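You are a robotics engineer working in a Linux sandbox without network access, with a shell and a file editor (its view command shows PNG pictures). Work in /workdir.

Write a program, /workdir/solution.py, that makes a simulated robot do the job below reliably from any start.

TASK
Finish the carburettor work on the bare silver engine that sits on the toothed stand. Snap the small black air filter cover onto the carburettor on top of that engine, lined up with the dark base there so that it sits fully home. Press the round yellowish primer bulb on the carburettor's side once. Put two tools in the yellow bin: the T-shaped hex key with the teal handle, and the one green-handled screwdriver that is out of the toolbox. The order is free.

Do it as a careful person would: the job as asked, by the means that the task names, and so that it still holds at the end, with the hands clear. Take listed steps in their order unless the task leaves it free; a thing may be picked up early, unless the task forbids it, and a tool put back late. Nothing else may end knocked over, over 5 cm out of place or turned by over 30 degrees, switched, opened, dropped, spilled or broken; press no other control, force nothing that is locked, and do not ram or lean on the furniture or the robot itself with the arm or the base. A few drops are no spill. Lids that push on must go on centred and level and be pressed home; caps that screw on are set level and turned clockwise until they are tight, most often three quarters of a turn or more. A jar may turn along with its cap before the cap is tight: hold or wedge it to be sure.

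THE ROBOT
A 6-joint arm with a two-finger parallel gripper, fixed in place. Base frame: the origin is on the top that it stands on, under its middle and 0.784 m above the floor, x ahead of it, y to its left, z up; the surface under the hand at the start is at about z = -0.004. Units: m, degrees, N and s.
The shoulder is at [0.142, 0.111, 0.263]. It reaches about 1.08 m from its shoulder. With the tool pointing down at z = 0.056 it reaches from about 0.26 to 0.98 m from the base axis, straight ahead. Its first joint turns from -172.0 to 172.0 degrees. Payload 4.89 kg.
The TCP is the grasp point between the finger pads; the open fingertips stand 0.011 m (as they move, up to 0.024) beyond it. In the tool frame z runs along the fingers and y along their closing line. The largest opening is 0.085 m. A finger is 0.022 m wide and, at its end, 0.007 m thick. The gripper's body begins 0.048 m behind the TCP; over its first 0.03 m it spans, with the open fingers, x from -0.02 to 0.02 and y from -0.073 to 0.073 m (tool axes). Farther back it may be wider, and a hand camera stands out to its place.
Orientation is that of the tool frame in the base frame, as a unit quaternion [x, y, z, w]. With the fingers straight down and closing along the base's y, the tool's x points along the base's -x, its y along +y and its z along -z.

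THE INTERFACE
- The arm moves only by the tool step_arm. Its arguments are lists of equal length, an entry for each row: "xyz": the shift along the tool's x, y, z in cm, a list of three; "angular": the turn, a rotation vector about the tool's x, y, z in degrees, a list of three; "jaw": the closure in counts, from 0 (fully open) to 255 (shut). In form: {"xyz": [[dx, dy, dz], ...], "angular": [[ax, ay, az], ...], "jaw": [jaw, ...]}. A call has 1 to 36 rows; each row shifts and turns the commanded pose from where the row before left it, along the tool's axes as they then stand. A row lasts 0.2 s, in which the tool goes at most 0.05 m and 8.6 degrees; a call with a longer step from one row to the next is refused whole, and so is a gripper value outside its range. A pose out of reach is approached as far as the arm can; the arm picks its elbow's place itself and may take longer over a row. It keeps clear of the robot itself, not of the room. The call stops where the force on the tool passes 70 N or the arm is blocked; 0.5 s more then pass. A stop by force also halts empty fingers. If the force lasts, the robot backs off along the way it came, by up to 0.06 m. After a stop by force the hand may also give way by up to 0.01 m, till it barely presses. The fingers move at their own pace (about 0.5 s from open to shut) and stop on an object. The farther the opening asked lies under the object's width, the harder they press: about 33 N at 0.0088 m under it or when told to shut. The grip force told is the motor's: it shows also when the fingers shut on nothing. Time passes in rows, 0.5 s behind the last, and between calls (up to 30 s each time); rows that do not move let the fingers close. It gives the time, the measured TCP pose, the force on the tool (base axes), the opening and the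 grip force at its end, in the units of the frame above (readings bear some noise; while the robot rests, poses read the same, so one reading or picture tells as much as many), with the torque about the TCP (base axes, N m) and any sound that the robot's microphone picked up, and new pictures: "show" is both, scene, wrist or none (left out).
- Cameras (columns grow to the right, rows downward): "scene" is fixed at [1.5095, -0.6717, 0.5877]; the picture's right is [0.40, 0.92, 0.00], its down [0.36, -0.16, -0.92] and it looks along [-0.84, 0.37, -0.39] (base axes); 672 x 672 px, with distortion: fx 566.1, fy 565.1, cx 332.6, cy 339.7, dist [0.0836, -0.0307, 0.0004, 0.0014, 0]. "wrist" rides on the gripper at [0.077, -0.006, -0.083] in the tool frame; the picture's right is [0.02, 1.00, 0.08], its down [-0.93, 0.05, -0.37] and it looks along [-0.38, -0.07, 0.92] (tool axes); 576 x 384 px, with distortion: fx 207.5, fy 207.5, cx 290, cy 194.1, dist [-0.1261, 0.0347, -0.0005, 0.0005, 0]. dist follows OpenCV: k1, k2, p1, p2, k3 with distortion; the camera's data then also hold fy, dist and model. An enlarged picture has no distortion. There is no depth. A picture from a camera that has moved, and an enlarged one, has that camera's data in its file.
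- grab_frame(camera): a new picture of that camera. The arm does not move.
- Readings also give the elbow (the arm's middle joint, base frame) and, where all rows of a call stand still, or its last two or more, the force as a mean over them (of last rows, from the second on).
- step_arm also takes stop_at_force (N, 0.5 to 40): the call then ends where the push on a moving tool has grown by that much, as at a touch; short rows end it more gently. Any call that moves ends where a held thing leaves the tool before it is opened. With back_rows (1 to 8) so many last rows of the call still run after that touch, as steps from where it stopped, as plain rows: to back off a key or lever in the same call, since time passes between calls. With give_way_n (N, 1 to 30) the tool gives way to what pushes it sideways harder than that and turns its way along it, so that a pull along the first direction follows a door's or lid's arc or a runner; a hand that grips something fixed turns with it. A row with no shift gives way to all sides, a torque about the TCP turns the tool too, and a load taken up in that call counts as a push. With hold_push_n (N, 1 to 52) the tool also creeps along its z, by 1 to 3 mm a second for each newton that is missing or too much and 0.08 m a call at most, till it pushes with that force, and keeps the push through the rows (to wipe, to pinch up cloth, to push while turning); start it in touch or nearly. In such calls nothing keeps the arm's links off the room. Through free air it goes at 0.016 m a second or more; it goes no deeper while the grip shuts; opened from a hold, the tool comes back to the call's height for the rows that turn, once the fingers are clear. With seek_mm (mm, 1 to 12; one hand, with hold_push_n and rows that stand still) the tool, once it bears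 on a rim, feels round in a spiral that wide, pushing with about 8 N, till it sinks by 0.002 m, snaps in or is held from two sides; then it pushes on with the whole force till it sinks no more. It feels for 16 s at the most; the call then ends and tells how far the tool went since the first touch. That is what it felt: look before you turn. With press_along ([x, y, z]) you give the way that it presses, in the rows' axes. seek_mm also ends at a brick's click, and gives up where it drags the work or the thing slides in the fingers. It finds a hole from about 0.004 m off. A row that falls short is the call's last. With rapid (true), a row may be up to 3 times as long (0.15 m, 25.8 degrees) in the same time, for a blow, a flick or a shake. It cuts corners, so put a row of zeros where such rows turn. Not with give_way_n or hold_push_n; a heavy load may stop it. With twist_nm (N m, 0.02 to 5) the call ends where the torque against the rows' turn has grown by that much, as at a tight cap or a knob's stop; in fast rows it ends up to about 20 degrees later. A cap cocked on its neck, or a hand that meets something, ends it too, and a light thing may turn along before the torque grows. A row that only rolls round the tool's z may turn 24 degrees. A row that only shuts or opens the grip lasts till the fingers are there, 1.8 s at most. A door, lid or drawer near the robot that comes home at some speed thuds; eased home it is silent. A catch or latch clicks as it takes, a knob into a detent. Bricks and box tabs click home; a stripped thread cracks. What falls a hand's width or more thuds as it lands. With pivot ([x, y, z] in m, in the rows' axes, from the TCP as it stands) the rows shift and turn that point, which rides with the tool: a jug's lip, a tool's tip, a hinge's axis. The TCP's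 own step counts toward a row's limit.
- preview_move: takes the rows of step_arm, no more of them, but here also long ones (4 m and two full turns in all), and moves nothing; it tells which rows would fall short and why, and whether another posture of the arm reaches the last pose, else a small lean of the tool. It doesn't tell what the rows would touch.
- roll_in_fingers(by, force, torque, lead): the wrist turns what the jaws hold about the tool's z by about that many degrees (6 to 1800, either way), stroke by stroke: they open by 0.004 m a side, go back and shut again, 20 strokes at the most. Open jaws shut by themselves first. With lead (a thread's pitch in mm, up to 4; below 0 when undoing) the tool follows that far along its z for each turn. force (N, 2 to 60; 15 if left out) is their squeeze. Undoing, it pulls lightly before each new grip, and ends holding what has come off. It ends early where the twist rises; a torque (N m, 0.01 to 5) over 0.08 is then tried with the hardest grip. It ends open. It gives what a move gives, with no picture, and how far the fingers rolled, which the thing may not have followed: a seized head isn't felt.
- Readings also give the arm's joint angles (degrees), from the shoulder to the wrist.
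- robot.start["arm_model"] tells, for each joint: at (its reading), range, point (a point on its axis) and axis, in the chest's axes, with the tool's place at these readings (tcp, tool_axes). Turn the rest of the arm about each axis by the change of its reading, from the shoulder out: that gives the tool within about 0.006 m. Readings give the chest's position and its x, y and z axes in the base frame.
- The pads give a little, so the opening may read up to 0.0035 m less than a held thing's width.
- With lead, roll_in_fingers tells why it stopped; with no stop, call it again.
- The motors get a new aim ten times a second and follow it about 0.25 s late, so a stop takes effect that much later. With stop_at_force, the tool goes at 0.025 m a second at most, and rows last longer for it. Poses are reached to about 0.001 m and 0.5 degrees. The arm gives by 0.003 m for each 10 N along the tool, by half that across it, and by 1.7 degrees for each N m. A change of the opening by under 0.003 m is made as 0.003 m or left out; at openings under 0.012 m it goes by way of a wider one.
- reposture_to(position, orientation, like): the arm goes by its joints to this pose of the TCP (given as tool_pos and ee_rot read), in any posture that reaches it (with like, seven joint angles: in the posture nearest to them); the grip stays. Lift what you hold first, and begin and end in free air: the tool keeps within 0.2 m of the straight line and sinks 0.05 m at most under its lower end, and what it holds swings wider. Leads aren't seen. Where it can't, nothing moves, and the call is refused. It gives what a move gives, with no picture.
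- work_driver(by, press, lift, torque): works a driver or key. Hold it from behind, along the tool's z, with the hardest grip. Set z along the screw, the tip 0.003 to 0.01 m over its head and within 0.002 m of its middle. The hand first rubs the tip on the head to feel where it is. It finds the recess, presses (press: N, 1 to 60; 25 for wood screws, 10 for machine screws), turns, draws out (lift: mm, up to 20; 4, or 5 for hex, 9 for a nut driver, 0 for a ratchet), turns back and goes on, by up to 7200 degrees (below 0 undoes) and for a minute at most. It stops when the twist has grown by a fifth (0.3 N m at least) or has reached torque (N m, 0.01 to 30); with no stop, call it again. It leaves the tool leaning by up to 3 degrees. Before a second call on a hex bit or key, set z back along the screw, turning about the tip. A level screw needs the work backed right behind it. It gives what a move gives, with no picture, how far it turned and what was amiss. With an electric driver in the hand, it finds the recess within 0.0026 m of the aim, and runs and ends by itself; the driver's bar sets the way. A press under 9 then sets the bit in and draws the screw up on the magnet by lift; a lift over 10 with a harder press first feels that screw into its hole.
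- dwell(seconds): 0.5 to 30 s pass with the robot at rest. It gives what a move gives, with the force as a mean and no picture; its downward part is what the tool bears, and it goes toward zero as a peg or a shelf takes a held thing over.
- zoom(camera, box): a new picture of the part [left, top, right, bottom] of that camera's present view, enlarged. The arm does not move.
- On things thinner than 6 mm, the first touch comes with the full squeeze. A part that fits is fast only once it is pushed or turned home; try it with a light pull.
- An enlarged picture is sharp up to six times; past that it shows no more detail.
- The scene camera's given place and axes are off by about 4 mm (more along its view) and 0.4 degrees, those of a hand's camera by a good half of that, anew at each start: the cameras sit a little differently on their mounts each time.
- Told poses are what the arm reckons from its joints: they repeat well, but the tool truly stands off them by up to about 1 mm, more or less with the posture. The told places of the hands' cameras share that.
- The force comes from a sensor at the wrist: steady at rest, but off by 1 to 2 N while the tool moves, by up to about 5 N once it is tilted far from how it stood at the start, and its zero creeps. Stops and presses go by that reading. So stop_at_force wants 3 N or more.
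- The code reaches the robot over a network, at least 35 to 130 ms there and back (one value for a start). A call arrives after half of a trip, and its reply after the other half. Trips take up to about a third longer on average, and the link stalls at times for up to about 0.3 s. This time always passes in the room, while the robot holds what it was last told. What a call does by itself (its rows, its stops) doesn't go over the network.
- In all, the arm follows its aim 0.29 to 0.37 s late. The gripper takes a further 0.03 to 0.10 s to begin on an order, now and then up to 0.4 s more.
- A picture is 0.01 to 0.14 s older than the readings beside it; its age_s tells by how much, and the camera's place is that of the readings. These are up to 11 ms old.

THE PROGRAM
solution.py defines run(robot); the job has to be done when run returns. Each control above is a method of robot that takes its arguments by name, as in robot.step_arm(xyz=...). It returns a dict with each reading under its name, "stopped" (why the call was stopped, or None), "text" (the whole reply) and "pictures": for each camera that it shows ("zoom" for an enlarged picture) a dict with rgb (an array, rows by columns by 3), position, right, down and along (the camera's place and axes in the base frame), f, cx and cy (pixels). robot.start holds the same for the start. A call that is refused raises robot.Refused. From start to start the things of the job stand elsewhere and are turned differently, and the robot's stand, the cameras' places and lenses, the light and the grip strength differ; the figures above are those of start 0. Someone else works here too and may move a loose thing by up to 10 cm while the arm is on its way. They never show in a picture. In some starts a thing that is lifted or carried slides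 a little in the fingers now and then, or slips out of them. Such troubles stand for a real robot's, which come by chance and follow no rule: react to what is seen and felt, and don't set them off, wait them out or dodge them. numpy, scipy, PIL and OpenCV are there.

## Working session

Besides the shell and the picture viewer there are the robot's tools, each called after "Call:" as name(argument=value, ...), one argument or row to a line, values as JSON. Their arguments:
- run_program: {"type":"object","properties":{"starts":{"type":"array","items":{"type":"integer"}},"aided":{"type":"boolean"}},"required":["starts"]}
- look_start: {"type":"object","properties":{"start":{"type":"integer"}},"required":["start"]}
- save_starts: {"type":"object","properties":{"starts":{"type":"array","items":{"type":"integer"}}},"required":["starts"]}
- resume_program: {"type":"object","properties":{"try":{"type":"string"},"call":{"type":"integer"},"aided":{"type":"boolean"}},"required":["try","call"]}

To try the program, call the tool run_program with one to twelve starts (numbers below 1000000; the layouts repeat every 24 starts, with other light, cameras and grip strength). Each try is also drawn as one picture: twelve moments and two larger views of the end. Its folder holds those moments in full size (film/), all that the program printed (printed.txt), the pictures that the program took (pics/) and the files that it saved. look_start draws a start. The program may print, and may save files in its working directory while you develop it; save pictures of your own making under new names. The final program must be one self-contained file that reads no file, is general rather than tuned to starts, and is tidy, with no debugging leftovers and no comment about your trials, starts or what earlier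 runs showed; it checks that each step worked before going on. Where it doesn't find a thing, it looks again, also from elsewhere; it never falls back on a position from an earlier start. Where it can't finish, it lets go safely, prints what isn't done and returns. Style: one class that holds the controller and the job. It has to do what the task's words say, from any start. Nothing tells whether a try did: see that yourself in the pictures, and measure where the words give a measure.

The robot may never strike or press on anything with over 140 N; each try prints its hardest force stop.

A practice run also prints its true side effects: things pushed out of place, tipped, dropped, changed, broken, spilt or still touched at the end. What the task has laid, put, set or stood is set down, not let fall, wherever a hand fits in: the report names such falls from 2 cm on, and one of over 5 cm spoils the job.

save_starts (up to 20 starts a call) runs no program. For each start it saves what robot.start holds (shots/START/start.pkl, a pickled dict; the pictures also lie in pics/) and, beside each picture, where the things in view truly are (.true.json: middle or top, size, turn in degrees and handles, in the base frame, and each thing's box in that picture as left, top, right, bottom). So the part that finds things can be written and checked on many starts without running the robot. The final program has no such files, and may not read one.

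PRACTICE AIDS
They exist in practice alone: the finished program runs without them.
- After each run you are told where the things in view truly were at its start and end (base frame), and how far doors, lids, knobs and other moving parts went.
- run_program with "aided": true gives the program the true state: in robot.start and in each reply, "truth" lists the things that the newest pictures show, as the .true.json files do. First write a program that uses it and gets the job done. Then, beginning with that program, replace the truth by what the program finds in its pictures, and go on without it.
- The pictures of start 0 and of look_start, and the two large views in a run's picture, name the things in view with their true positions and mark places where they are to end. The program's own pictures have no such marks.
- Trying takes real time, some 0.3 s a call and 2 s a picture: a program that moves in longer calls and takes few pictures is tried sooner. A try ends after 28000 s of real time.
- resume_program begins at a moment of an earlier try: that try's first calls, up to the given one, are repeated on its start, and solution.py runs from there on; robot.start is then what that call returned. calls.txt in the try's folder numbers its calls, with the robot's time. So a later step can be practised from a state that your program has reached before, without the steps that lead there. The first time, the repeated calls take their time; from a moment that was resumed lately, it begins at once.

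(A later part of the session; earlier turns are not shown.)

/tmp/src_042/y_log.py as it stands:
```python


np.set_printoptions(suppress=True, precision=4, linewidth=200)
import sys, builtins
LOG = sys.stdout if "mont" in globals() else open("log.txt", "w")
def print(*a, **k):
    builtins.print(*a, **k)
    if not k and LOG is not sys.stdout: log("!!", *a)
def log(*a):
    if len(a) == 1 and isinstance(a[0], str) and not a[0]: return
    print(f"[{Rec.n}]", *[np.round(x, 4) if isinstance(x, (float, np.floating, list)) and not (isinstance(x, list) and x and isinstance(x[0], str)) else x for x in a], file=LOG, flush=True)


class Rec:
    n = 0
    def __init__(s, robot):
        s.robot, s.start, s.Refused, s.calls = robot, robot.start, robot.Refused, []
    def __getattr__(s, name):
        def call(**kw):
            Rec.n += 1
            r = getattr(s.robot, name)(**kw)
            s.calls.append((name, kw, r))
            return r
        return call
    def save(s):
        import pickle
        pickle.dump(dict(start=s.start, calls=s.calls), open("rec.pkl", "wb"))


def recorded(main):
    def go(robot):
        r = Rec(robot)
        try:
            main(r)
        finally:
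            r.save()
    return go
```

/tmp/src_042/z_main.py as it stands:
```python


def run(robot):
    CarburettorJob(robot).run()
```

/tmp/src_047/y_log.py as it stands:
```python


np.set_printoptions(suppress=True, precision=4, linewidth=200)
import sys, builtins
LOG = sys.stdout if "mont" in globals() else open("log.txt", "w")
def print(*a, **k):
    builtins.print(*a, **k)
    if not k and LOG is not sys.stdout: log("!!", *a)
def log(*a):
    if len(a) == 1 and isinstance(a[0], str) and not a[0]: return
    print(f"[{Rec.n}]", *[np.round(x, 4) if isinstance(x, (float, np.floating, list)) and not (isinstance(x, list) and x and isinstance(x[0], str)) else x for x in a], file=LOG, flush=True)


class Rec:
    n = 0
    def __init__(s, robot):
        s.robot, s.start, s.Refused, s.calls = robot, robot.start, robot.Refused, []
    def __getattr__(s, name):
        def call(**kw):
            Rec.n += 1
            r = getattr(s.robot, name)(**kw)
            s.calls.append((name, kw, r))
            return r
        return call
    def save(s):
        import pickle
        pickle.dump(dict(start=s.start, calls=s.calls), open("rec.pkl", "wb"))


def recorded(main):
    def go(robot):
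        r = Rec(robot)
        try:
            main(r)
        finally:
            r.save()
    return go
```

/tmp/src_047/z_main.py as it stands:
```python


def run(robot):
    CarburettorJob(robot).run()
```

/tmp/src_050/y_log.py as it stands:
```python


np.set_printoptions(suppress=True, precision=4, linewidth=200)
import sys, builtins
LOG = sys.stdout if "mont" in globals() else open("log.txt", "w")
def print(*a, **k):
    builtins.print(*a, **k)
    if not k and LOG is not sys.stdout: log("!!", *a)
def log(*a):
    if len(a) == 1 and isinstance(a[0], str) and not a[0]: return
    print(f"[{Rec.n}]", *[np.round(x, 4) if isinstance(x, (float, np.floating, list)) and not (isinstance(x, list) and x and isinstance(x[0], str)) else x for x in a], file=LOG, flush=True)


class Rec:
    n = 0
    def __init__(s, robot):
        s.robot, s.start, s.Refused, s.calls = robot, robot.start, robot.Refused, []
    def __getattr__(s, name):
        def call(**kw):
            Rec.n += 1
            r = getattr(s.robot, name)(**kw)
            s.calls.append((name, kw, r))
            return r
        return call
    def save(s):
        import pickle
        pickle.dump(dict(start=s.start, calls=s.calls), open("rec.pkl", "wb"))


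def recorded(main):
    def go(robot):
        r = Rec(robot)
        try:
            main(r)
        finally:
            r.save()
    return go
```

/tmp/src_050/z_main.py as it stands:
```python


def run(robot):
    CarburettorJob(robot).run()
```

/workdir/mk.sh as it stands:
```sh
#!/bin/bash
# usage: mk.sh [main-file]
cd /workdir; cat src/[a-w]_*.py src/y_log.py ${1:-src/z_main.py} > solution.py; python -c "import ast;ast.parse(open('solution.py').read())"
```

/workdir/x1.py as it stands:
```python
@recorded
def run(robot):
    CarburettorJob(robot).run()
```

```bash
cd /workdir && ./mk.sh x1.py && grep -n "merit > 0.85\|reach / 2 for old\|range(4 if\|sum(map(len" solution.py && rm -rf /tmp/src_050 && cp -r src /tmp/src_050 && df -h /workdir | tail -1
```

```text
438:        off = np.r_[fit.fun[:sum(map(len, outlines))], 1]
968:            if merit > 0.85:
980:            if merit > 0.85:
998:                if sum(apart(spot, old) < reach / 2 for old in tried) <= count // 5:
1585:        for _ in range(4 if self.attempt(self.get_bearings) else 0):
/dev/vda        252G   15G   68G  18% /
```

Call:
run_program(
  starts=[120,121,122,123,124,125,126,127,128,129,130,131],
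  aided=true,
)

```text
start 120: the program ran to its end; ended at 342 s after 160 calls; force stops 0; side effects: none; picture: runs/050_start120/film.png
truly, at the start (base frame, m): carburettor middle [0.447, -0.259, 0.265], turned 48.0 degrees; primer bulb middle [0.465, -0.22, 0.262], slid to -0.0 (shut 0.0, open 0.006); four millimetre tee hex key middle [0.871, 0.029, 0.004], turned -132.0 degrees; parts bin middle [0.805, -0.599, 0.055], turned -68.0 degrees; short green screwdriver middle [0.485, -0.471, 0.004], turned -172.0 degrees; right carburettor screw middle [0.44, -0.23, 0.262], turned 48.0 degrees; throttle lever middle [0.432, -0.221, 0.262], turned to -0.0 degrees (shut 0.0, open 60.0); left carburettor screw middle [0.447, -0.259, 0.262], turned 48.0 degrees; choke lever middle [0.473, -0.286, 0.274], turned to 0.0 degrees (shut 0.0, open 40.0); intake block middle [0.444, -0.244, 0.237], turned 48.0 degrees; starter cup middle [0.466, -0.275, 0.197], turned to 0.0 degrees (shut 0.0, open 360.0); bare engine middle [0.452, -0.266, 0.201], turned 48.0 degrees; spark plug middle [0.396, -0.192, 0.185], turned 48.0 degrees; stop switch wire middle [0.363, -0.313, 0.207]; sprocket engine stand middle [0.453, -0.251, 0.066], turned 83.0 degrees
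truly, at the end (base frame, m): carburettor middle [0.446, -0.26, 0.265], turned 48.0 degrees; primer bulb middle [0.464, -0.222, 0.262], slid to -0.0 (shut 0.0, open 0.006); parts bin middle [0.805, -0.599, 0.055], turned -68.0 degrees; air filter cover middle [0.447, -0.266, 0.299], turned -131.0 degrees; choke lever middle [0.472, -0.287, 0.274], turned to 0.0 degrees (shut 0.0, open 40.0); throttle lever middle [0.431, -0.222, 0.262], turned to -0.0 degrees (shut 0.0, open 60.0); intake block middle [0.443, -0.244, 0.237], turned 48.0 degrees; starter cup middle [0.465, -0.275, 0.197], turned to 0.0 degrees (shut 0.0, open 360.0); bare engine middle [0.452, -0.266, 0.201], turned 49.0 degrees; stop switch wire middle [0.363, -0.314, 0.207]; spark plug middle [0.395, -0.193, 0.185], turned 49.0 degrees; sprocket engine stand middle [0.453, -0.251, 0.066], turned 83.0 degrees
truly, parts that move: primer bulb slides from 0 (shut) to 6 (open) mm: -0 at the start, -0 to 6 on the way, -0 at the end; throttle lever turns from 0 (shut) to 60 (open) degrees: -0 at the start, -0 to -0 on the way, -0 at the end; choke lever turns from 0 (shut) to 40 (open) degrees: 0 at the start, 0 to 0 on the way, 0 at the end; starter cup turns from 0 (shut) to 360 (open) degrees: 0 at the start, 0 to 0 on the way, 0 at the end; red pliers handle turns from 0 (shut) to 32 (open) degrees: 0 at the start, 0 to 0 on the way, 0 at the end

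start 121: the program ran to its end; ended at 409 s after 213 calls; force stops 0; side effects: none; picture: runs/050_start121/film.png
truly, at the start (base frame, m): carburettor middle [0.466, -0.179, 0.261], turned 61.0 degrees; primer bulb middle [0.475, -0.137, 0.257], slid to -0.0 (shut 0.0, open 0.006); four millimetre tee hex key middle [0.791, 0.133, 0.0], turned -75.0 degrees; parts bin middle [0.781, -0.439, 0.058], turned -133.0 degrees; short green screwdriver middle [0.853, -0.211, -0.001], turned -3.0 degrees; choke lever middle [0.497, -0.199, 0.27], turned to 0.0 degrees (shut 0.0, open 40.0); stop switch wire middle [0.396, -0.251, 0.203]; left carburettor screw middle [0.466, -0.179, 0.257], turned 61.0 degrees; right carburettor screw middle [0.453, -0.152, 0.257], turned 61.0 degrees; throttle lever middle [0.443, -0.145, 0.257], turned to -0.0 degrees (shut 0.0, open 60.0); intake block middle [0.46, -0.165, 0.232], turned 61.0 degrees; starter cup middle [0.488, -0.19, 0.193], turned to 0.0 degrees (shut 0.0, open 360.0); bare engine middle [0.473, -0.185, 0.196], turned 61.0 degrees; spark plug middle [0.401, -0.126, 0.181], turned 61.0 degrees; sprocket engine stand middle [0.47, -0.17, 0.061], turned 96.0 degrees; spark plug boot middle [0.176, -0.59, 0.152], turned 38.0 degrees
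truly, at the end (base frame, m): carburettor middle [0.465, -0.18, 0.261], turned 61.0 degrees; primer bulb middle [0.474, -0.138, 0.257], slid to -0.0 (shut 0.0, open 0.006); four millimetre tee hex key middle [0.779, -0.453, 0.004], turned -62.0 degrees; parts bin middle [0.781, -0.439, 0.058], turned -133.0 degrees; short green screwdriver middle [0.83, -0.447, 0.004], turned 108.0 degrees; air filter cover middle [0.467, -0.186, 0.295], turned -119.0 degrees; choke lever middle [0.496, -0.2, 0.27], turned to 0.0 degrees (shut 0.0, open 40.0); throttle lever middle [0.442, -0.146, 0.257], turned to -0.0 degrees (shut 0.0, open 60.0); intake block middle [0.459, -0.165, 0.232], turned 62.0 degrees; starter cup middle [0.488, -0.19, 0.193], turned to 0.0 degrees (shut 0.0, open 360.0); bare engine middle [0.473, -0.185, 0.196], turned 62.0 degrees; stop switch wire middle [0.396, -0.251, 0.203]; spark plug middle [0.401, -0.126, 0.181], turned 62.0 degrees; sprocket engine stand middle [0.47, -0.17, 0.061], turned 96.0 degrees
truly, parts that move: primer bulb slides from 0 (shut) to 6 (open) mm: -0 at the start, -0 to 6 on the way, -0 at the end; choke lever turns from 0 (shut) to 40 (open) degrees: 0 at the start, 0 to 0 on the way, 0 at the end; throttle lever turns from 0 (shut) to 60 (open) degrees: -0 at the start, -0 to -0 on the way, -0 at the end; starter cup turns from 0 (shut) to 360 (open) degrees: 0 at the start, 0 to 0 on the way, 0 at the end; red pliers handle turns from 0 (shut) to 32 (open) degrees: 0 at the start, 0 to 0 on the way, 0 at the end
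Trying again: the air filter cover slipped out of the fingers.
Trying again: no way to slide the air filter cover.

start 122: the program ran to its end; ended at 425 s after 223 calls; force stops 0; side effects: none; picture: runs/050_start122/film.png
truly, at the start (base frame, m): carburettor middle [0.517, -0.13, 0.269], turned 62.0 degrees; primer bulb middle [0.525, -0.088, 0.266], slid to -0.0 (shut 0.0, open 0.006); four millimetre tee hex key middle [0.759, 0.103, 0.008], turned -86.0 degrees; parts bin middle [0.879, -0.537, 0.061], turned 31.0 degrees; short green screwdriver middle [0.971, -0.234, 0.008], turned -105.0 degrees; throttle lever middle [0.493, -0.097, 0.266], turned to -0.0 degrees (shut 0.0, open 60.0); right carburettor screw middle [0.503, -0.103, 0.266], turned 62.0 degrees; left carburettor screw middle [0.516, -0.13, 0.266], turned 62.0 degrees; intake block middle [0.51, -0.116, 0.241], turned 62.0 degrees; choke lever middle [0.548, -0.15, 0.278], turned to 0.0 degrees (shut 0.0, open 40.0); spark plug middle [0.451, -0.077, 0.189], turned 62.0 degrees; ignition lead middle [0.581, 0.293, 0.131]; spark plug boot middle [0.61, 0.326, 0.153], turned 117.0 degrees; bare engine middle [0.523, -0.136, 0.205], turned 62.0 degrees; starter cup middle [0.538, -0.141, 0.201], turned to 0.0 degrees (shut 0.0, open 360.0); spare engine spark plug middle [0.61, 0.332, 0.132], turned 117.0 degrees
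truly, at the end (base frame, m): carburettor middle [0.515, -0.131, 0.269], turned 62.0 degrees; primer bulb middle [0.523, -0.089, 0.266], slid to -0.0 (shut 0.0, open 0.006); four millimetre tee hex key middle [0.866, -0.541, 0.012], turned 151.0 degrees; parts bin middle [0.878, -0.539, 0.061], turned 31.0 degrees; short green screwdriver middle [0.865, -0.5, 0.012], turned -20.0 degrees; air filter cover middle [0.517, -0.137, 0.303], turned -118.0 degrees; choke lever middle [0.546, -0.151, 0.278], turned to 0.0 degrees (shut 0.0, open 40.0); throttle lever middle [0.491, -0.097, 0.266], turned to -0.0 degrees (shut 0.0, open 60.0); intake block middle [0.509, -0.117, 0.241], turned 62.0 degrees; starter cup middle [0.538, -0.141, 0.201], turned to -0.0 degrees (shut 0.0, open 360.0); bare engine middle [0.523, -0.136, 0.205], turned 62.0 degrees; stop switch wire middle [0.447, -0.203, 0.211]; spark plug middle [0.45, -0.078, 0.189], turned 62.0 degrees; sprocket engine stand middle [0.52, -0.121, 0.07], turned 97.0 degrees
truly, parts that move: primer bulb slides from 0 (shut) to 6 (open) mm: -0 at the start, -0 to 6 on the way, -0 at the end; throttle lever turns from 0 (shut) to 60 (open) degrees: -0 at the start, -0 to -0 on the way, -0 at the end; choke lever turns from 0 (shut) to 40 (open) degrees: 0 at the start, 0 to 0 on the way, 0 at the end; starter cup turns from 0 (shut) to 360 (open) degrees: 0 at the start, 0 to 0 on the way, -0 at the end

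start 123: the program ran to its end; ended at 372 s after 226 calls; force stops 0; side effects: none; picture: runs/050_start123/film.png
truly, at the start (base frame, m): carburettor middle [0.79, -0.301, 0.261], turned -84.0 degrees; primer bulb middle [0.807, -0.34, 0.257], slid to -0.0 (shut 0.0, open 0.006); four millimetre tee hex key middle [0.758, -0.713, 0.0], turned -72.0 degrees; parts bin middle [0.291, -0.274, 0.052], turned 63.0 degrees; short green screwdriver middle [0.503, -0.487, -0.001], turned 157.0 degrees
truly, at the end (base frame, m): carburettor middle [0.79, -0.3, 0.261], turned -84.0 degrees; primer bulb middle [0.807, -0.339, 0.257], slid to -0.0 (shut 0.0, open 0.006); four millimetre tee hex key middle [0.279, -0.286, 0.004], turned 173.0 degrees; parts bin middle [0.291, -0.274, 0.052], turned 63.0 degrees; short green screwdriver middle [0.288, -0.235, 0.003], turned 3.0 degrees; air filter cover middle [0.786, -0.296, 0.295], turned 96.0 degrees; choke lever middle [0.753, -0.3, 0.27], turned to 0.0 degrees (shut 0.0, open 40.0); right carburettor screw middle [0.817, -0.315, 0.257], turned -84.0 degrees; throttle lever middle [0.829, -0.314, 0.257], turned to -0.0 degrees (shut 0.0, open 60.0); intake block middle [0.804, -0.308, 0.232], turned -84.0 degrees; starter cup middle [0.766, -0.304, 0.193], turned to -0.0 degrees (shut 0.0, open 360.0); bare engine middle [0.782, -0.3, 0.196], turned -84.0 degrees; stop switch wire middle [0.807, -0.202, 0.203]; spark plug middle [0.874, -0.308, 0.181], turned -84.0 degrees; sprocket engine stand middle [0.793, -0.311, 0.061], turned -49.0 degrees
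truly, parts that move: primer bulb slides from 0 (shut) to 6 (open) mm: -0 at the start, -0 to 6 on the way, -0 at the end; choke lever turns from 0 (shut) to 40 (open) degrees: 0 at the start, 0 to 0 on the way, 0 at the end; starter cup turns from 0 (shut) to 360 (open) degrees: 0 at the start, 0 to 0 on the way, -0 at the end; throttle lever turns from 0 (shut) to 60 (open) degrees: -0 at the start, -0 to -0 on the way, -0 at the end

start 124: the program ran to its end; ended at 382 s after 183 calls; force stops 0; side effects: none; picture: runs/050_start124/film.png
truly, at the start (base frame, m): carburettor middle [0.459, -0.17, 0.261], turned 60.0 degrees; primer bulb middle [0.469, -0.128, 0.258], slid to -0.0 (shut 0.0, open 0.006); four millimetre tee hex key middle [0.788, 0.2, 0.001], turned 92.0 degrees; parts bin middle [0.79, -0.562, 0.054], turned -6.0 degrees; short green screwdriver middle [0.798, -0.35, 0.0], turned -114.0 degrees; spark plug boot middle [0.569, 0.283, 0.145], turned 115.0 degrees; ignition lead middle [0.539, 0.251, 0.123]; spare engine spark plug middle [0.569, 0.289, 0.125], turned 115.0 degrees; second engine cover middle [0.532, 0.337, 0.1], turned 115.0 degrees; spare red engine middle [0.529, 0.324, 0.061], turned 115.0 degrees
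truly, at the end (base frame, m): carburettor middle [0.458, -0.17, 0.261], turned 61.0 degrees; primer bulb middle [0.467, -0.129, 0.258], slid to -0.0 (shut 0.0, open 0.006); parts bin middle [0.79, -0.562, 0.054], turned -6.0 degrees; short green screwdriver middle [0.798, -0.531, 0.015], turned 124.0 degrees; air filter cover middle [0.46, -0.176, 0.296], turned -121.0 degrees; choke lever middle [0.489, -0.191, 0.271], turned to 0.0 degrees (shut 0.0, open 40.0); throttle lever middle [0.435, -0.136, 0.258], turned to -0.0 degrees (shut 0.0, open 60.0); intake block middle [0.452, -0.156, 0.233], turned 60.0 degrees; starter cup middle [0.48, -0.181, 0.194], turned to 0.0 degrees (shut 0.0, open 360.0); bare engine middle [0.465, -0.176, 0.197], turned 60.0 degrees; stop switch wire middle [0.387, -0.24, 0.204]; spark plug middle [0.394, -0.115, 0.182], turned 60.0 degrees; sprocket engine stand middle [0.463, -0.16, 0.062], turned 95.0 degrees
truly, parts that move: primer bulb slides from 0 (shut) to 6 (open) mm: -0 at the start, -0 to 6 on the way, -0 at the end; choke lever turns from 0 (shut) to 40 (open) degrees: 0 at the start, 0 to 0 on the way, 0 at the end; starter cup turns from 0 (shut) to 360 (open) degrees: 0 at the start, 0 to 0 on the way, 0 at the end; throttle lever turns from 0 (shut) to 60 (open) degrees: -0 at the start, -0 to -0 on the way, -0 at the end
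Trying again: the air filter cover slipped out of the fingers.

start 125: the program ran to its end; ended at 395 s after 164 calls; force stops 0; side effects: none; picture: runs/050_start125/film.png
truly, at the start (base frame, m): carburettor middle [0.693, -0.217, 0.26], turned -85.0 degrees; primer bulb middle [0.708, -0.257, 0.257], slid to -0.0 (shut 0.0, open 0.006); four millimetre tee hex key middle [0.595, -0.734, 0.0], turned -103.0 degrees; parts bin middle [0.297, -0.375, 0.058], turned -170.0 degrees; short green screwdriver middle [0.531, -0.314, -0.001], turned -108.0 degrees; choke lever middle [0.655, -0.217, 0.269], turned to 0.0 degrees (shut 0.0, open 40.0); starter cup middle [0.668, -0.22, 0.193], turned to 0.0 degrees (shut 0.0, open 360.0); intake block middle [0.706, -0.225, 0.232], turned -85.0 degrees; throttle lever middle [0.731, -0.233, 0.257], turned to -0.0 degrees (shut 0.0, open 60.0); bare engine middle [0.684, -0.216, 0.196], turned -85.0 degrees
truly, at the end (base frame, m): carburettor middle [0.692, -0.216, 0.26], turned -86.0 degrees; primer bulb middle [0.707, -0.256, 0.257], slid to -0.0 (shut 0.0, open 0.006); parts bin middle [0.297, -0.375, 0.058], turned -170.0 degrees; air filter cover middle [0.687, -0.212, 0.294], turned 94.0 degrees; choke lever middle [0.655, -0.216, 0.269], turned to 0.0 degrees (shut 0.0, open 40.0); throttle lever middle [0.73, -0.232, 0.257], turned to -0.0 degrees (shut 0.0, open 60.0); intake block middle [0.706, -0.225, 0.232], turned -86.0 degrees; starter cup middle [0.669, -0.22, 0.193], turned to -0.0 degrees (shut 0.0, open 360.0); bare engine middle [0.684, -0.216, 0.196], turned -85.0 degrees; stop switch wire middle [0.711, -0.118, 0.203]; spark plug middle [0.777, -0.225,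 0.181], turned -85.0 degrees; sprocket engine stand middle [0.695, -0.227, 0.061], turned -50.0 degrees
truly, parts that move: primer bulb slides from 0 (shut) to 6 (open) mm: -0 at the start, -0 to 6 on the way, -0 at the end; choke lever turns from 0 (shut) to 40 (open) degrees: 0 at the start, 0 to 0 on the way, 0 at the end; starter cup turns from 0 (shut) to 360 (open) degrees: 0 at the start, 0 to 0 on the way, -0 at the end; throttle lever turns from 0 (shut) to 60 (open) degrees: -0 at the start, -0 to -0 on the way, -0 at the end

start 126: the program ran to its end; ended at 327 s after 184 calls; force stops 0; side effects: none; picture: runs/050_start126/film.png
truly, at the start (base frame, m): carburettor middle [0.437, -0.268, 0.26], turned 50.0 degrees; primer bulb middle [0.453, -0.229, 0.257], slid to -0.0 (shut 0.0, open 0.006); four millimetre tee hex key middle [0.814, 0.095, 0.0], turned -120.0 degrees; parts bin middle [0.835, -0.581, 0.057], turned -142.0 degrees; short green screwdriver middle [0.487, -0.48, -0.001], turned 89.0 degrees; choke lever middle [0.463, -0.295, 0.269], turned to 0.0 degrees (shut 0.0, open 40.0); left carburettor screw middle [0.437, -0.268, 0.257], turned 50.0 degrees; right carburettor screw middle [0.429, -0.24, 0.257], turned 50.0 degrees; throttle lever middle [0.421, -0.231, 0.257], turned to -0.0 degrees (shut 0.0, open 60.0); intake block middle [0.433, -0.253, 0.232], turned 50.0 degrees; starter cup middle [0.456, -0.284, 0.193], turned to 0.0 degrees (shut 0.0, open 360.0); bare engine middle [0.442, -0.275, 0.196], turned 50.0 degrees; spark plug middle [0.384, -0.203, 0.181], turned 50.0 degrees; stop switch wire middle [0.354, -0.325, 0.203]; sprocket engine stand middle [0.443, -0.26, 0.061], turned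 85.0 degrees; oily cotton rag middle [0.657, -0.224, 0.005]
truly, at the end (base frame, m): carburettor middle [0.437, -0.269, 0.26], turned 50.0 degrees; primer bulb middle [0.454, -0.23, 0.257], slid to -0.0 (shut 0.0, open 0.006); four millimetre tee hex key middle [0.812, -0.581, 0.004], turned -71.0 degrees; parts bin middle [0.835, -0.581, 0.057], turned -142.0 degrees; short green screwdriver middle [0.862, -0.578, 0.003], turned -37.0 degrees; air filter cover middle [0.438, -0.276, 0.294], turned -130.0 degrees; choke lever middle [0.464, -0.296, 0.269], turned to 0.0 degrees (shut 0.0, open 40.0); right carburettor screw middle [0.429, -0.24, 0.257], turned 50.0 degrees; throttle lever middle [0.421, -0.231, 0.257], turned to -0.0 degrees (shut 0.0, open 60.0); intake block middle [0.433, -0.254, 0.232], turned 50.0 degrees; starter cup middle [0.456, -0.284, 0.193], turned to -0.0 degrees (shut 0.0, open 360.0); bare engine middle [0.442, -0.275, 0.196], turned 50.0 degrees; stop switch wire middle [0.354, -0.325, 0.203]; spark plug middle [0.383, -0.204, 0.181], turned 50.0 degrees; sprocket engine stand middle [0.443, -0.26, 0.061], turned 85.0 degrees
truly, parts that move: primer bulb slides from 0 (shut) to 6 (open) mm: -0 at the start, -0 to 6 on the way, -0 at the end; choke lever turns from 0 (shut) to 40 (open) degrees: 0 at the start, 0 to 0 on the way, 0 at the end; throttle lever turns from 0 (shut) to 60 (open) degrees: -0 at the start, -0 to -0 on the way, -0 at the end; starter cup turns from 0 (shut) to 360 (open) degrees: 0 at the start, 0 to 0 on the way, -0 at the end

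start 127: the program ran to its end; ended at 455 s after 240 calls; force stops 0; side effects: none; picture: runs/050_start127/film.png
truly, at the start (base frame, m): carburettor middle [0.472, -0.214, 0.266], turned 56.0 degrees; primer bulb middle [0.484, -0.173, 0.262], slid to -0.0 (shut 0.0, open 0.006); four millimetre tee hex key middle [0.665, 0.074, 0.005], turned -136.0 degrees; parts bin middle [0.734, -0.668, 0.062], turned -159.0 degrees; short green screwdriver middle [0.867, -0.185, 0.004], turned 21.0 degrees; choke lever middle [0.501, -0.238, 0.275], turned to 0.0 degrees (shut 0.0, open 40.0); stop switch wire middle [0.395, -0.278, 0.208]; left carburettor screw middle [0.472, -0.214, 0.262], turned 56.0 degrees; right carburettor screw middle [0.461, -0.186, 0.262], turned 56.0 degrees; left socket screw middle [0.447, -0.208, 0.231], turned 56.0 degrees; throttle lever middle [0.452, -0.178, 0.262], turned to -0.0 degrees (shut 0.0, open 60.0); intake block middle [0.467, -0.199, 0.237], turned 56.0 degrees; starter cup middle [0.492, -0.228, 0.198], turned to 0.0 degrees (shut 0.0, open 360.0); bare engine middle [0.478, -0.22, 0.201], turned 56.0 degrees; spark plug middle [0.412, -0.154, 0.186], turned 56.0 degrees; red engine cover screw middle [0.174, -0.558, 0.131], turned 33.0 degrees
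truly, at the end (base frame, m): carburettor middle [0.472, -0.215, 0.266], turned 57.0 degrees; primer bulb middle [0.484, -0.174, 0.262], slid to -0.0 (shut 0.0, open 0.006); four millimetre tee hex key middle [0.747, -0.641, 0.009], turned -38.0 degrees; parts bin middle [0.734, -0.668, 0.062], turned -159.0 degrees; short green screwdriver middle [0.745, -0.664, 0.008], turned -29.0 degrees; air filter cover middle [0.473, -0.221, 0.3], turned -124.0 degrees; choke lever middle [0.501, -0.238, 0.275], turned to 0.0 degrees (shut 0.0, open 40.0); right carburettor screw middle [0.461, -0.187, 0.262], turned 56.0 degrees; throttle lever middle [0.451, -0.179, 0.262], turned to -0.0 degrees (shut 0.0, open 60.0); intake block middle [0.466, -0.2, 0.237], turned 56.0 degrees; starter cup middle [0.492, -0.227, 0.198], turned to 0.0 degrees (shut 0.0, open 360.0); bare engine middle [0.477, -0.22, 0.201], turned 56.0 degrees; stop switch wire middle [0.395, -0.279, 0.208]; spark plug middle [0.411, -0.155, 0.186], turned 56.0 degrees; sprocket engine stand middle [0.477, -0.205, 0.066], turned 91.0 degrees
truly, parts that move: primer bulb slides from 0 (shut) to 6 (open) mm: -0 at the start, -0 to 6 on the way, -0 at the end; choke lever turns from 0 (shut) to 40 (open) degrees: 0 at the start, 0 to 0 on the way, 0 at the end; throttle lever turns from 0 (shut) to 60 (open) degrees: -0 at the start, -0 to -0 on the way, -0 at the end; starter cup turns from 0 (shut) to 360 (open) degrees: 0 at the start, 0 to 0 on the way, 0 at the end; red pliers handle turns from 0 (shut) to 32 (open) degrees: 0 at the start, 0 to 0 on the way, 0 at the end; teal pliers handle turns from 0 (shut) to 32 (open) degrees: -0 at the start, -0 to -0 on the way, -0 at the end

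start 128: the program ran to its end; ended at 361 s after 183 calls; force stops 0; side effects: none; picture: runs/050_start128/film.png
truly, at the start (base frame, m): carburettor middle [0.647, -0.116, 0.261], turned -83.0 degrees; primer bulb middle [0.664, -0.154, 0.257], slid to -0.0 (shut 0.0, open 0.006); four millimetre tee hex key middle [0.691, -0.665, 0.0], turned 143.0 degrees; parts bin middle [0.28, -0.241, 0.059], turned -6.0 degrees; short green screwdriver middle [0.475, -0.441, 0.0], turned -12.0 degrees; choke lever middle [0.609, -0.117, 0.27], turned to 0.0 degrees (shut 0.0, open 40.0); left carburettor screw middle [0.647, -0.116, 0.257], turned -83.0 degrees; right carburettor screw middle [0.673, -0.13, 0.257], turned -83.0 degrees; throttle lever middle [0.685, -0.129, 0.257], turned to -0.0 degrees (shut 0.0, open 60.0); intake block middle [0.66, -0.123, 0.232], turned -83.0 degrees; starter cup middle [0.622, -0.119, 0.193], turned to 0.0 degrees (shut 0.0, open 360.0); bare engine middle [0.638, -0.115, 0.196], turned -83.0 degrees; stop switch wire middle [0.662, -0.016, 0.203]; spark plug middle [0.731, -0.121, 0.181], turned -83.0 degrees; sprocket engine stand middle [0.649, -0.125, 0.061], turned -48.0 degrees; oily cotton rag middle [0.53, -0.308, 0.006]
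truly, at the end (base frame, m): carburettor middle [0.648, -0.115, 0.261], turned -83.0 degrees; primer bulb middle [0.665, -0.153, 0.257], slid to -0.0 (shut 0.0, open 0.006); four millimetre tee hex key middle [0.287, -0.232, 0.004], turned 63.0 degrees; parts bin middle [0.28, -0.241, 0.059], turned -6.0 degrees; short green screwdriver middle [0.265, -0.193, 0.004], turned 53.0 degrees; air filter cover middle [0.642, -0.111, 0.295], turned 96.0 degrees; choke lever middle [0.61, -0.116, 0.27], turned to 0.0 degrees (shut 0.0, open 40.0); right carburettor screw middle [0.673, -0.129, 0.257], turned -83.0 degrees; throttle lever middle [0.686, -0.128, 0.257], turned to -0.0 degrees (shut 0.0, open 60.0); intake block middle [0.66, -0.123, 0.232], turned -83.0 degrees; starter cup middle [0.622, -0.119, 0.193], turned to -0.0 degrees (shut 0.0, open 360.0); stop switch wire middle [0.662, -0.016, 0.203]; bare engine middle [0.638, -0.115, 0.196], turned -83.0 degrees; spark plug middle [0.731, -0.121, 0.181], turned -83.0 degrees; sprocket engine stand middle [0.649, -0.125, 0.061], turned -48.0 degrees
truly, parts that move: primer bulb slides from 0 (shut) to 6 (open) mm: -0 at the start, -0 to 6 on the way, -0 at the end; choke lever turns from 0 (shut) to 40 (open) degrees: 0 at the start, 0 to 0 on the way, 0 at the end; throttle lever turns from 0 (shut) to 60 (open) degrees: -0 at the start, -0 to -0 on the way, -0 at the end; starter cup turns from 0 (shut) to 360 (open) degrees: 0 at the start, 0 to 0 on the way, -0 at the end

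start 129: the program ran to its end; ended at 342 s after 159 calls; force stops 0; side effects: none; picture: runs/050_start129/film.png
truly, at the start (base frame, m): carburettor middle [0.52, -0.189, 0.266], turned 57.0 degrees; primer bulb middle [0.531, -0.149, 0.263], slid to -0.0 (shut 0.0, open 0.006); four millimetre tee hex key middle [0.791, 0.285, 0.005], turned 177.0 degrees; parts bin middle [0.819, -0.438, 0.055], turned 159.0 degrees; short green screwdriver middle [0.875, -0.051, 0.005], turned -68.0 degrees; left carburettor screw middle [0.519, -0.189, 0.263], turned 57.0 degrees; stop switch wire middle [0.444, -0.255, 0.209]; right carburettor screw middle [0.509, -0.162, 0.263], turned 57.0 degrees; throttle lever middle [0.499, -0.154, 0.263], turned to -0.0 degrees (shut 0.0, open 60.0); intake block middle [0.514, -0.175, 0.238], turned 57.0 degrees; starter cup middle [0.541, -0.202, 0.199], turned to 0.0 degrees (shut 0.0, open 360.0); bare engine middle [0.526, -0.196, 0.202], turned 57.0 degrees; spark plug middle [0.459, -0.131, 0.187], turned 57.0 degrees; sprocket engine stand middle [0.524, -0.18, 0.067], turned 92.0 degrees; red engine cover screw middle [0.23, -0.54, 0.131], turned 34.0 degrees; engine cover middle [0.237, -0.537, 0.099], turned 34.0 degrees
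truly, at the end (base frame, m): carburettor middle [0.517, -0.189, 0.266], turned 56.0 degrees; primer bulb middle [0.53, -0.149, 0.263], slid to -0.0 (shut 0.0, open 0.006); four millimetre tee hex key middle [0.83, -0.453, 0.006], turned -82.0 degrees; parts bin middle [0.819, -0.438, 0.055], turned 159.0 degrees; short green screwdriver middle [0.818, -0.444, 0.011], turned 17.0 degrees; air filter cover middle [0.519, -0.196, 0.3], turned -123.0 degrees; choke lever middle [0.546, -0.213, 0.275], turned to 0.0 degrees (shut 0.0, open 40.0); throttle lever middle [0.497, -0.154, 0.263], turned to -0.0 degrees (shut 0.0, open 60.0); intake block middle [0.513, -0.175, 0.238], turned 57.0 degrees; starter cup middle [0.54, -0.202, 0.199], turned to 0.0 degrees (shut 0.0, open 360.0); bare engine middle [0.526, -0.196, 0.202], turned 57.0 degrees; stop switch wire middle [0.444, -0.256, 0.209]; spark plug middle [0.459, -0.131, 0.187], turned 57.0 degrees; sprocket engine stand middle [0.524, -0.18, 0.067], turned 92.0 degrees
truly, parts that move: primer bulb slides from 0 (shut) to 6 (open) mm: -0 at the start, -0 to 6 on the way, -0 at the end; throttle lever turns from 0 (shut) to 60 (open) degrees: -0 at the start, -0 to -0 on the way, -0 at the end; starter cup turns from 0 (shut) to 360 (open) degrees: 0 at the start, 0 to 0 on the way, 0 at the end; choke lever turns from 0 (shut) to 40 (open) degrees: 0 at the start, 0 to 0 on the way, 0 at the end

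start 130: the program ran to its end; ended at 389 s after 183 calls; force stops 0; side effects: none; picture: runs/050_start130/film.png
truly, at the start (base frame, m): carburettor middle [0.419, -0.61, 0.268], turned -122.0 degrees; primer bulb middle [0.408, -0.651, 0.264], slid to -0.0 (shut 0.0, open 0.006); four millimetre tee hex key middle [0.174, -1.061, 0.007], turned -55.0 degrees; parts bin middle [0.068, -0.503, 0.057], turned -7.0 degrees; short green screwdriver middle [0.183, -0.482, 0.007], turned -99.0 degrees; choke lever middle [0.389, -0.588, 0.277], turned to 0.0 degrees (shut 0.0, open 40.0)
truly, at the end (base frame, m): carburettor middle [0.42, -0.61, 0.268], turned -122.0 degrees; primer bulb middle [0.409, -0.651, 0.264], slid to -0.0 (shut 0.0, open 0.006); four millimetre tee hex key middle [0.059, -0.465, 0.011], turned 111.0 degrees; parts bin middle [0.068, -0.503, 0.057], turned -7.0 degrees; short green screwdriver middle [0.019, -0.532, 0.01], turned -106.0 degrees; air filter cover middle [0.418, -0.604, 0.302], turned 57.0 degrees; choke lever middle [0.39, -0.588, 0.277], turned to 0.0 degrees (shut 0.0, open 40.0); right carburettor screw middle [0.432, -0.638, 0.265], turned -121.0 degrees; throttle lever middle [0.442, -0.645, 0.264], turned to -0.0 degrees (shut 0.0, open 60.0); intake block middle [0.426, -0.625, 0.239], turned -121.0 degrees; starter cup middle [0.398, -0.598, 0.2], turned to -0.0 degrees (shut 0.0, open 360.0); bare engine middle [0.413, -0.604, 0.204], turned -121.0 degrees; stop switch wire middle [0.493, -0.542, 0.21]; spark plug middle [0.482, -0.667, 0.188], turned -121.0 degrees; sprocket engine stand middle [0.415, -0.619, 0.068], turned -87.0 degrees
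truly, parts that move: primer bulb slides from 0 (shut) to 6 (open) mm: -0 at the start, -0 to 6 on the way, -0 at the end; choke lever turns from 0 (shut) to 40 (open) degrees: 0 at the start, 0 to 0 on the way, 0 at the end; starter cup turns from 0 (shut) to 360 (open) degrees: 0 at the start, 0 to 0 on the way, -0 at the end; throttle lever turns from 0 (shut) to 60 (open) degrees: -0 at the start, -0 to -0 on the way, -0 at the end

start 131: the program ran to its end; ended at 368 s after 218 calls; force stops 0; side effects: none; picture: runs/050_start131/film.png
truly, at the start (base frame, m): carburettor middle [0.522, -0.199, 0.261], turned 58.0 degrees; primer bulb middle [0.533, -0.158, 0.258], slid to -0.0 (shut 0.0, open 0.006); four millimetre tee hex key middle [0.813, 0.165, 0.0], turned 179.0 degrees; parts bin middle [0.889, -0.508, 0.049], turned -23.0 degrees; short green screwdriver middle [0.914, -0.257, 0.0], turned 31.0 degrees; choke lever middle [0.552, -0.221, 0.27], turned to 0.0 degrees (shut 0.0, open 40.0); left carburettor screw middle [0.522, -0.198, 0.258], turned 58.0 degrees; right carburettor screw middle [0.51, -0.171, 0.258], turned 58.0 degrees; throttle lever middle [0.5, -0.164, 0.258], turned to -0.0 degrees (shut 0.0, open 60.0); intake block middle [0.516, -0.184, 0.233], turned 58.0 degrees; starter cup middle [0.543, -0.211, 0.194], turned to 0.0 degrees (shut 0.0, open 360.0); bare engine middle [0.529, -0.205, 0.197], turned 58.0 degrees; spark plug middle [0.46, -0.142, 0.182], turned 58.0 degrees; stop switch wire middle [0.448, -0.267, 0.204]; sprocket engine stand middle [0.527, -0.19, 0.062], turned 93.0 degrees; oily cotton rag middle [0.734, -0.122, 0.006]
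truly, at the end (base frame, m): carburettor middle [0.521, -0.199, 0.261], turned 59.0 degrees; primer bulb middle [0.532, -0.158, 0.258], slid to -0.0 (shut 0.0, open 0.006); parts bin middle [0.893, -0.509, 0.049], turned -23.0 degrees; air filter cover middle [0.523, -0.205, 0.295], turned -123.0 degrees; choke lever middle [0.552, -0.221, 0.27], turned to 0.0 degrees (shut 0.0, open 40.0); throttle lever middle [0.499, -0.164, 0.258], turned to -0.0 degrees (shut 0.0, open 60.0); intake block middle [0.515, -0.185, 0.233], turned 59.0 degrees; starter cup middle [0.543, -0.211, 0.194], turned to -0.0 degrees (shut 0.0, open 360.0); bare engine middle [0.528, -0.205, 0.197], turned 59.0 degrees; stop switch wire middle [0.449, -0.267, 0.204]; spark plug middle [0.459, -0.143, 0.182], turned 59.0 degrees; sprocket engine stand middle [0.527, -0.19, 0.062], turned 93.0 degrees
truly, parts that move: primer bulb slides from 0 (shut) to 6 (open) mm: -0 at the start, -0 to 6 on the way, -0 at the end; choke lever turns from 0 (shut) to 40 (open) degrees: 0 at the start, 0 to 0 on the way, 0 at the end; throttle lever turns from 0 (shut) to 60 (open) degrees: -0 at the start, -0 to -0 on the way, -0 at the end; starter cup turns from 0 (shut) to 360 (open) degrees: 0 at the start, 0 to 0 on the way, -0 at the end; red pliers handle turns from 0 (shut) to 32 (open) degrees: 0 at the start, 0 to 0 on the way, 0 at the end
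```

```bash
cd /workdir && python chk.py 050; cat fin.sh; cat mk.sh; wc -l src/*
```

```text
050_start120 160 {'key': [21, -28, 9], 'drv': [1, -54, 15]} 50:click 156:snap | F25 
050_start121 213 {'key': [11, 8, 13], 'drv': [-27, 41, 13]} 58:click 208:snap | F18 ['147:stopped in row 4: the held t']
      [147] !! Trying again: the air filter cover slipped out of the fingers.
      [157] !! Trying again: no way to slide the air filter cover.
050_start122 223 {'key': [-11, 4, 12], 'drv': [8, 40, 12]} 49:click 219:snap | F20 
050_start123 226 {'key': [-16, 5, 13], 'drv': [33, 20, 12]} 57:click 222:snap | F26 
050_start124 183 {'key': [14, -18, 13], 'drv': [4, 31, 23]} 56:click 178:snap | F19 ['141:stopped in row 16: the force', '148:stopped in row 4: the held t']
      [148] !! Trying again: the air filter cover slipped out of the fingers.
050_start125 164 {'key': [-16, -17, 13], 'drv': [29, -46, 12]} 57:click 159:snap | F24 
050_start126 184 {'key': [18, -14, 13], 'drv': [-23, 14, 12]} 51:click 180:snap | F30 
050_start127 240 {'key': [-21, -20, 13], 'drv': [-11, 0, 12]} 57:click 236:snap | F54 
050_start128 183 {'key': [6, 9, 13], 'drv': [-19, 46, 13]} 60:click 178:snap | F31 
050_start129 159 {'key': [-15, 10, 9], 'drv': [-1, 5, 13]} 50:click 155:snap | F27 
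050_start130 183 {'key': [-13, 36, 13], 'drv': [-45, -34, 12]} 51:click 178:snap | F24 
050_start131 218 {'key': [13, -11, 12], 'drv': [-13, -47, 12]} 48:click 213:snap | F19 ['198:stopped in row 16: the force']
#!/bin/bash
cd /workdir; cat src/[a-w]_*.py src/z_main.py | grep -v '^ *log(' > solution.py; python -c "import ast;ast.parse(open('solution.py').read())"; wc -l solution.py
#!/bin/bash
# usage: mk.sh [main-file]
cd /workdir; cat src/[a-w]_*.py src/y_log.py ${1:-src/z_main.py} > solution.py; python -c "import ast;ast.parse(open('solution.py').read())"
   72 src/a_head.py
  107 src/b_vision.py
  264 src/b_z_edges.py
  286 src/c_motion.py
  320 src/d_cam.py
  253 src/e_handle.py
  288 src/f_job.py
   60 src/x_collect.py
   37 src/y_log.py
    4 src/z_main.py
 1691 total
```

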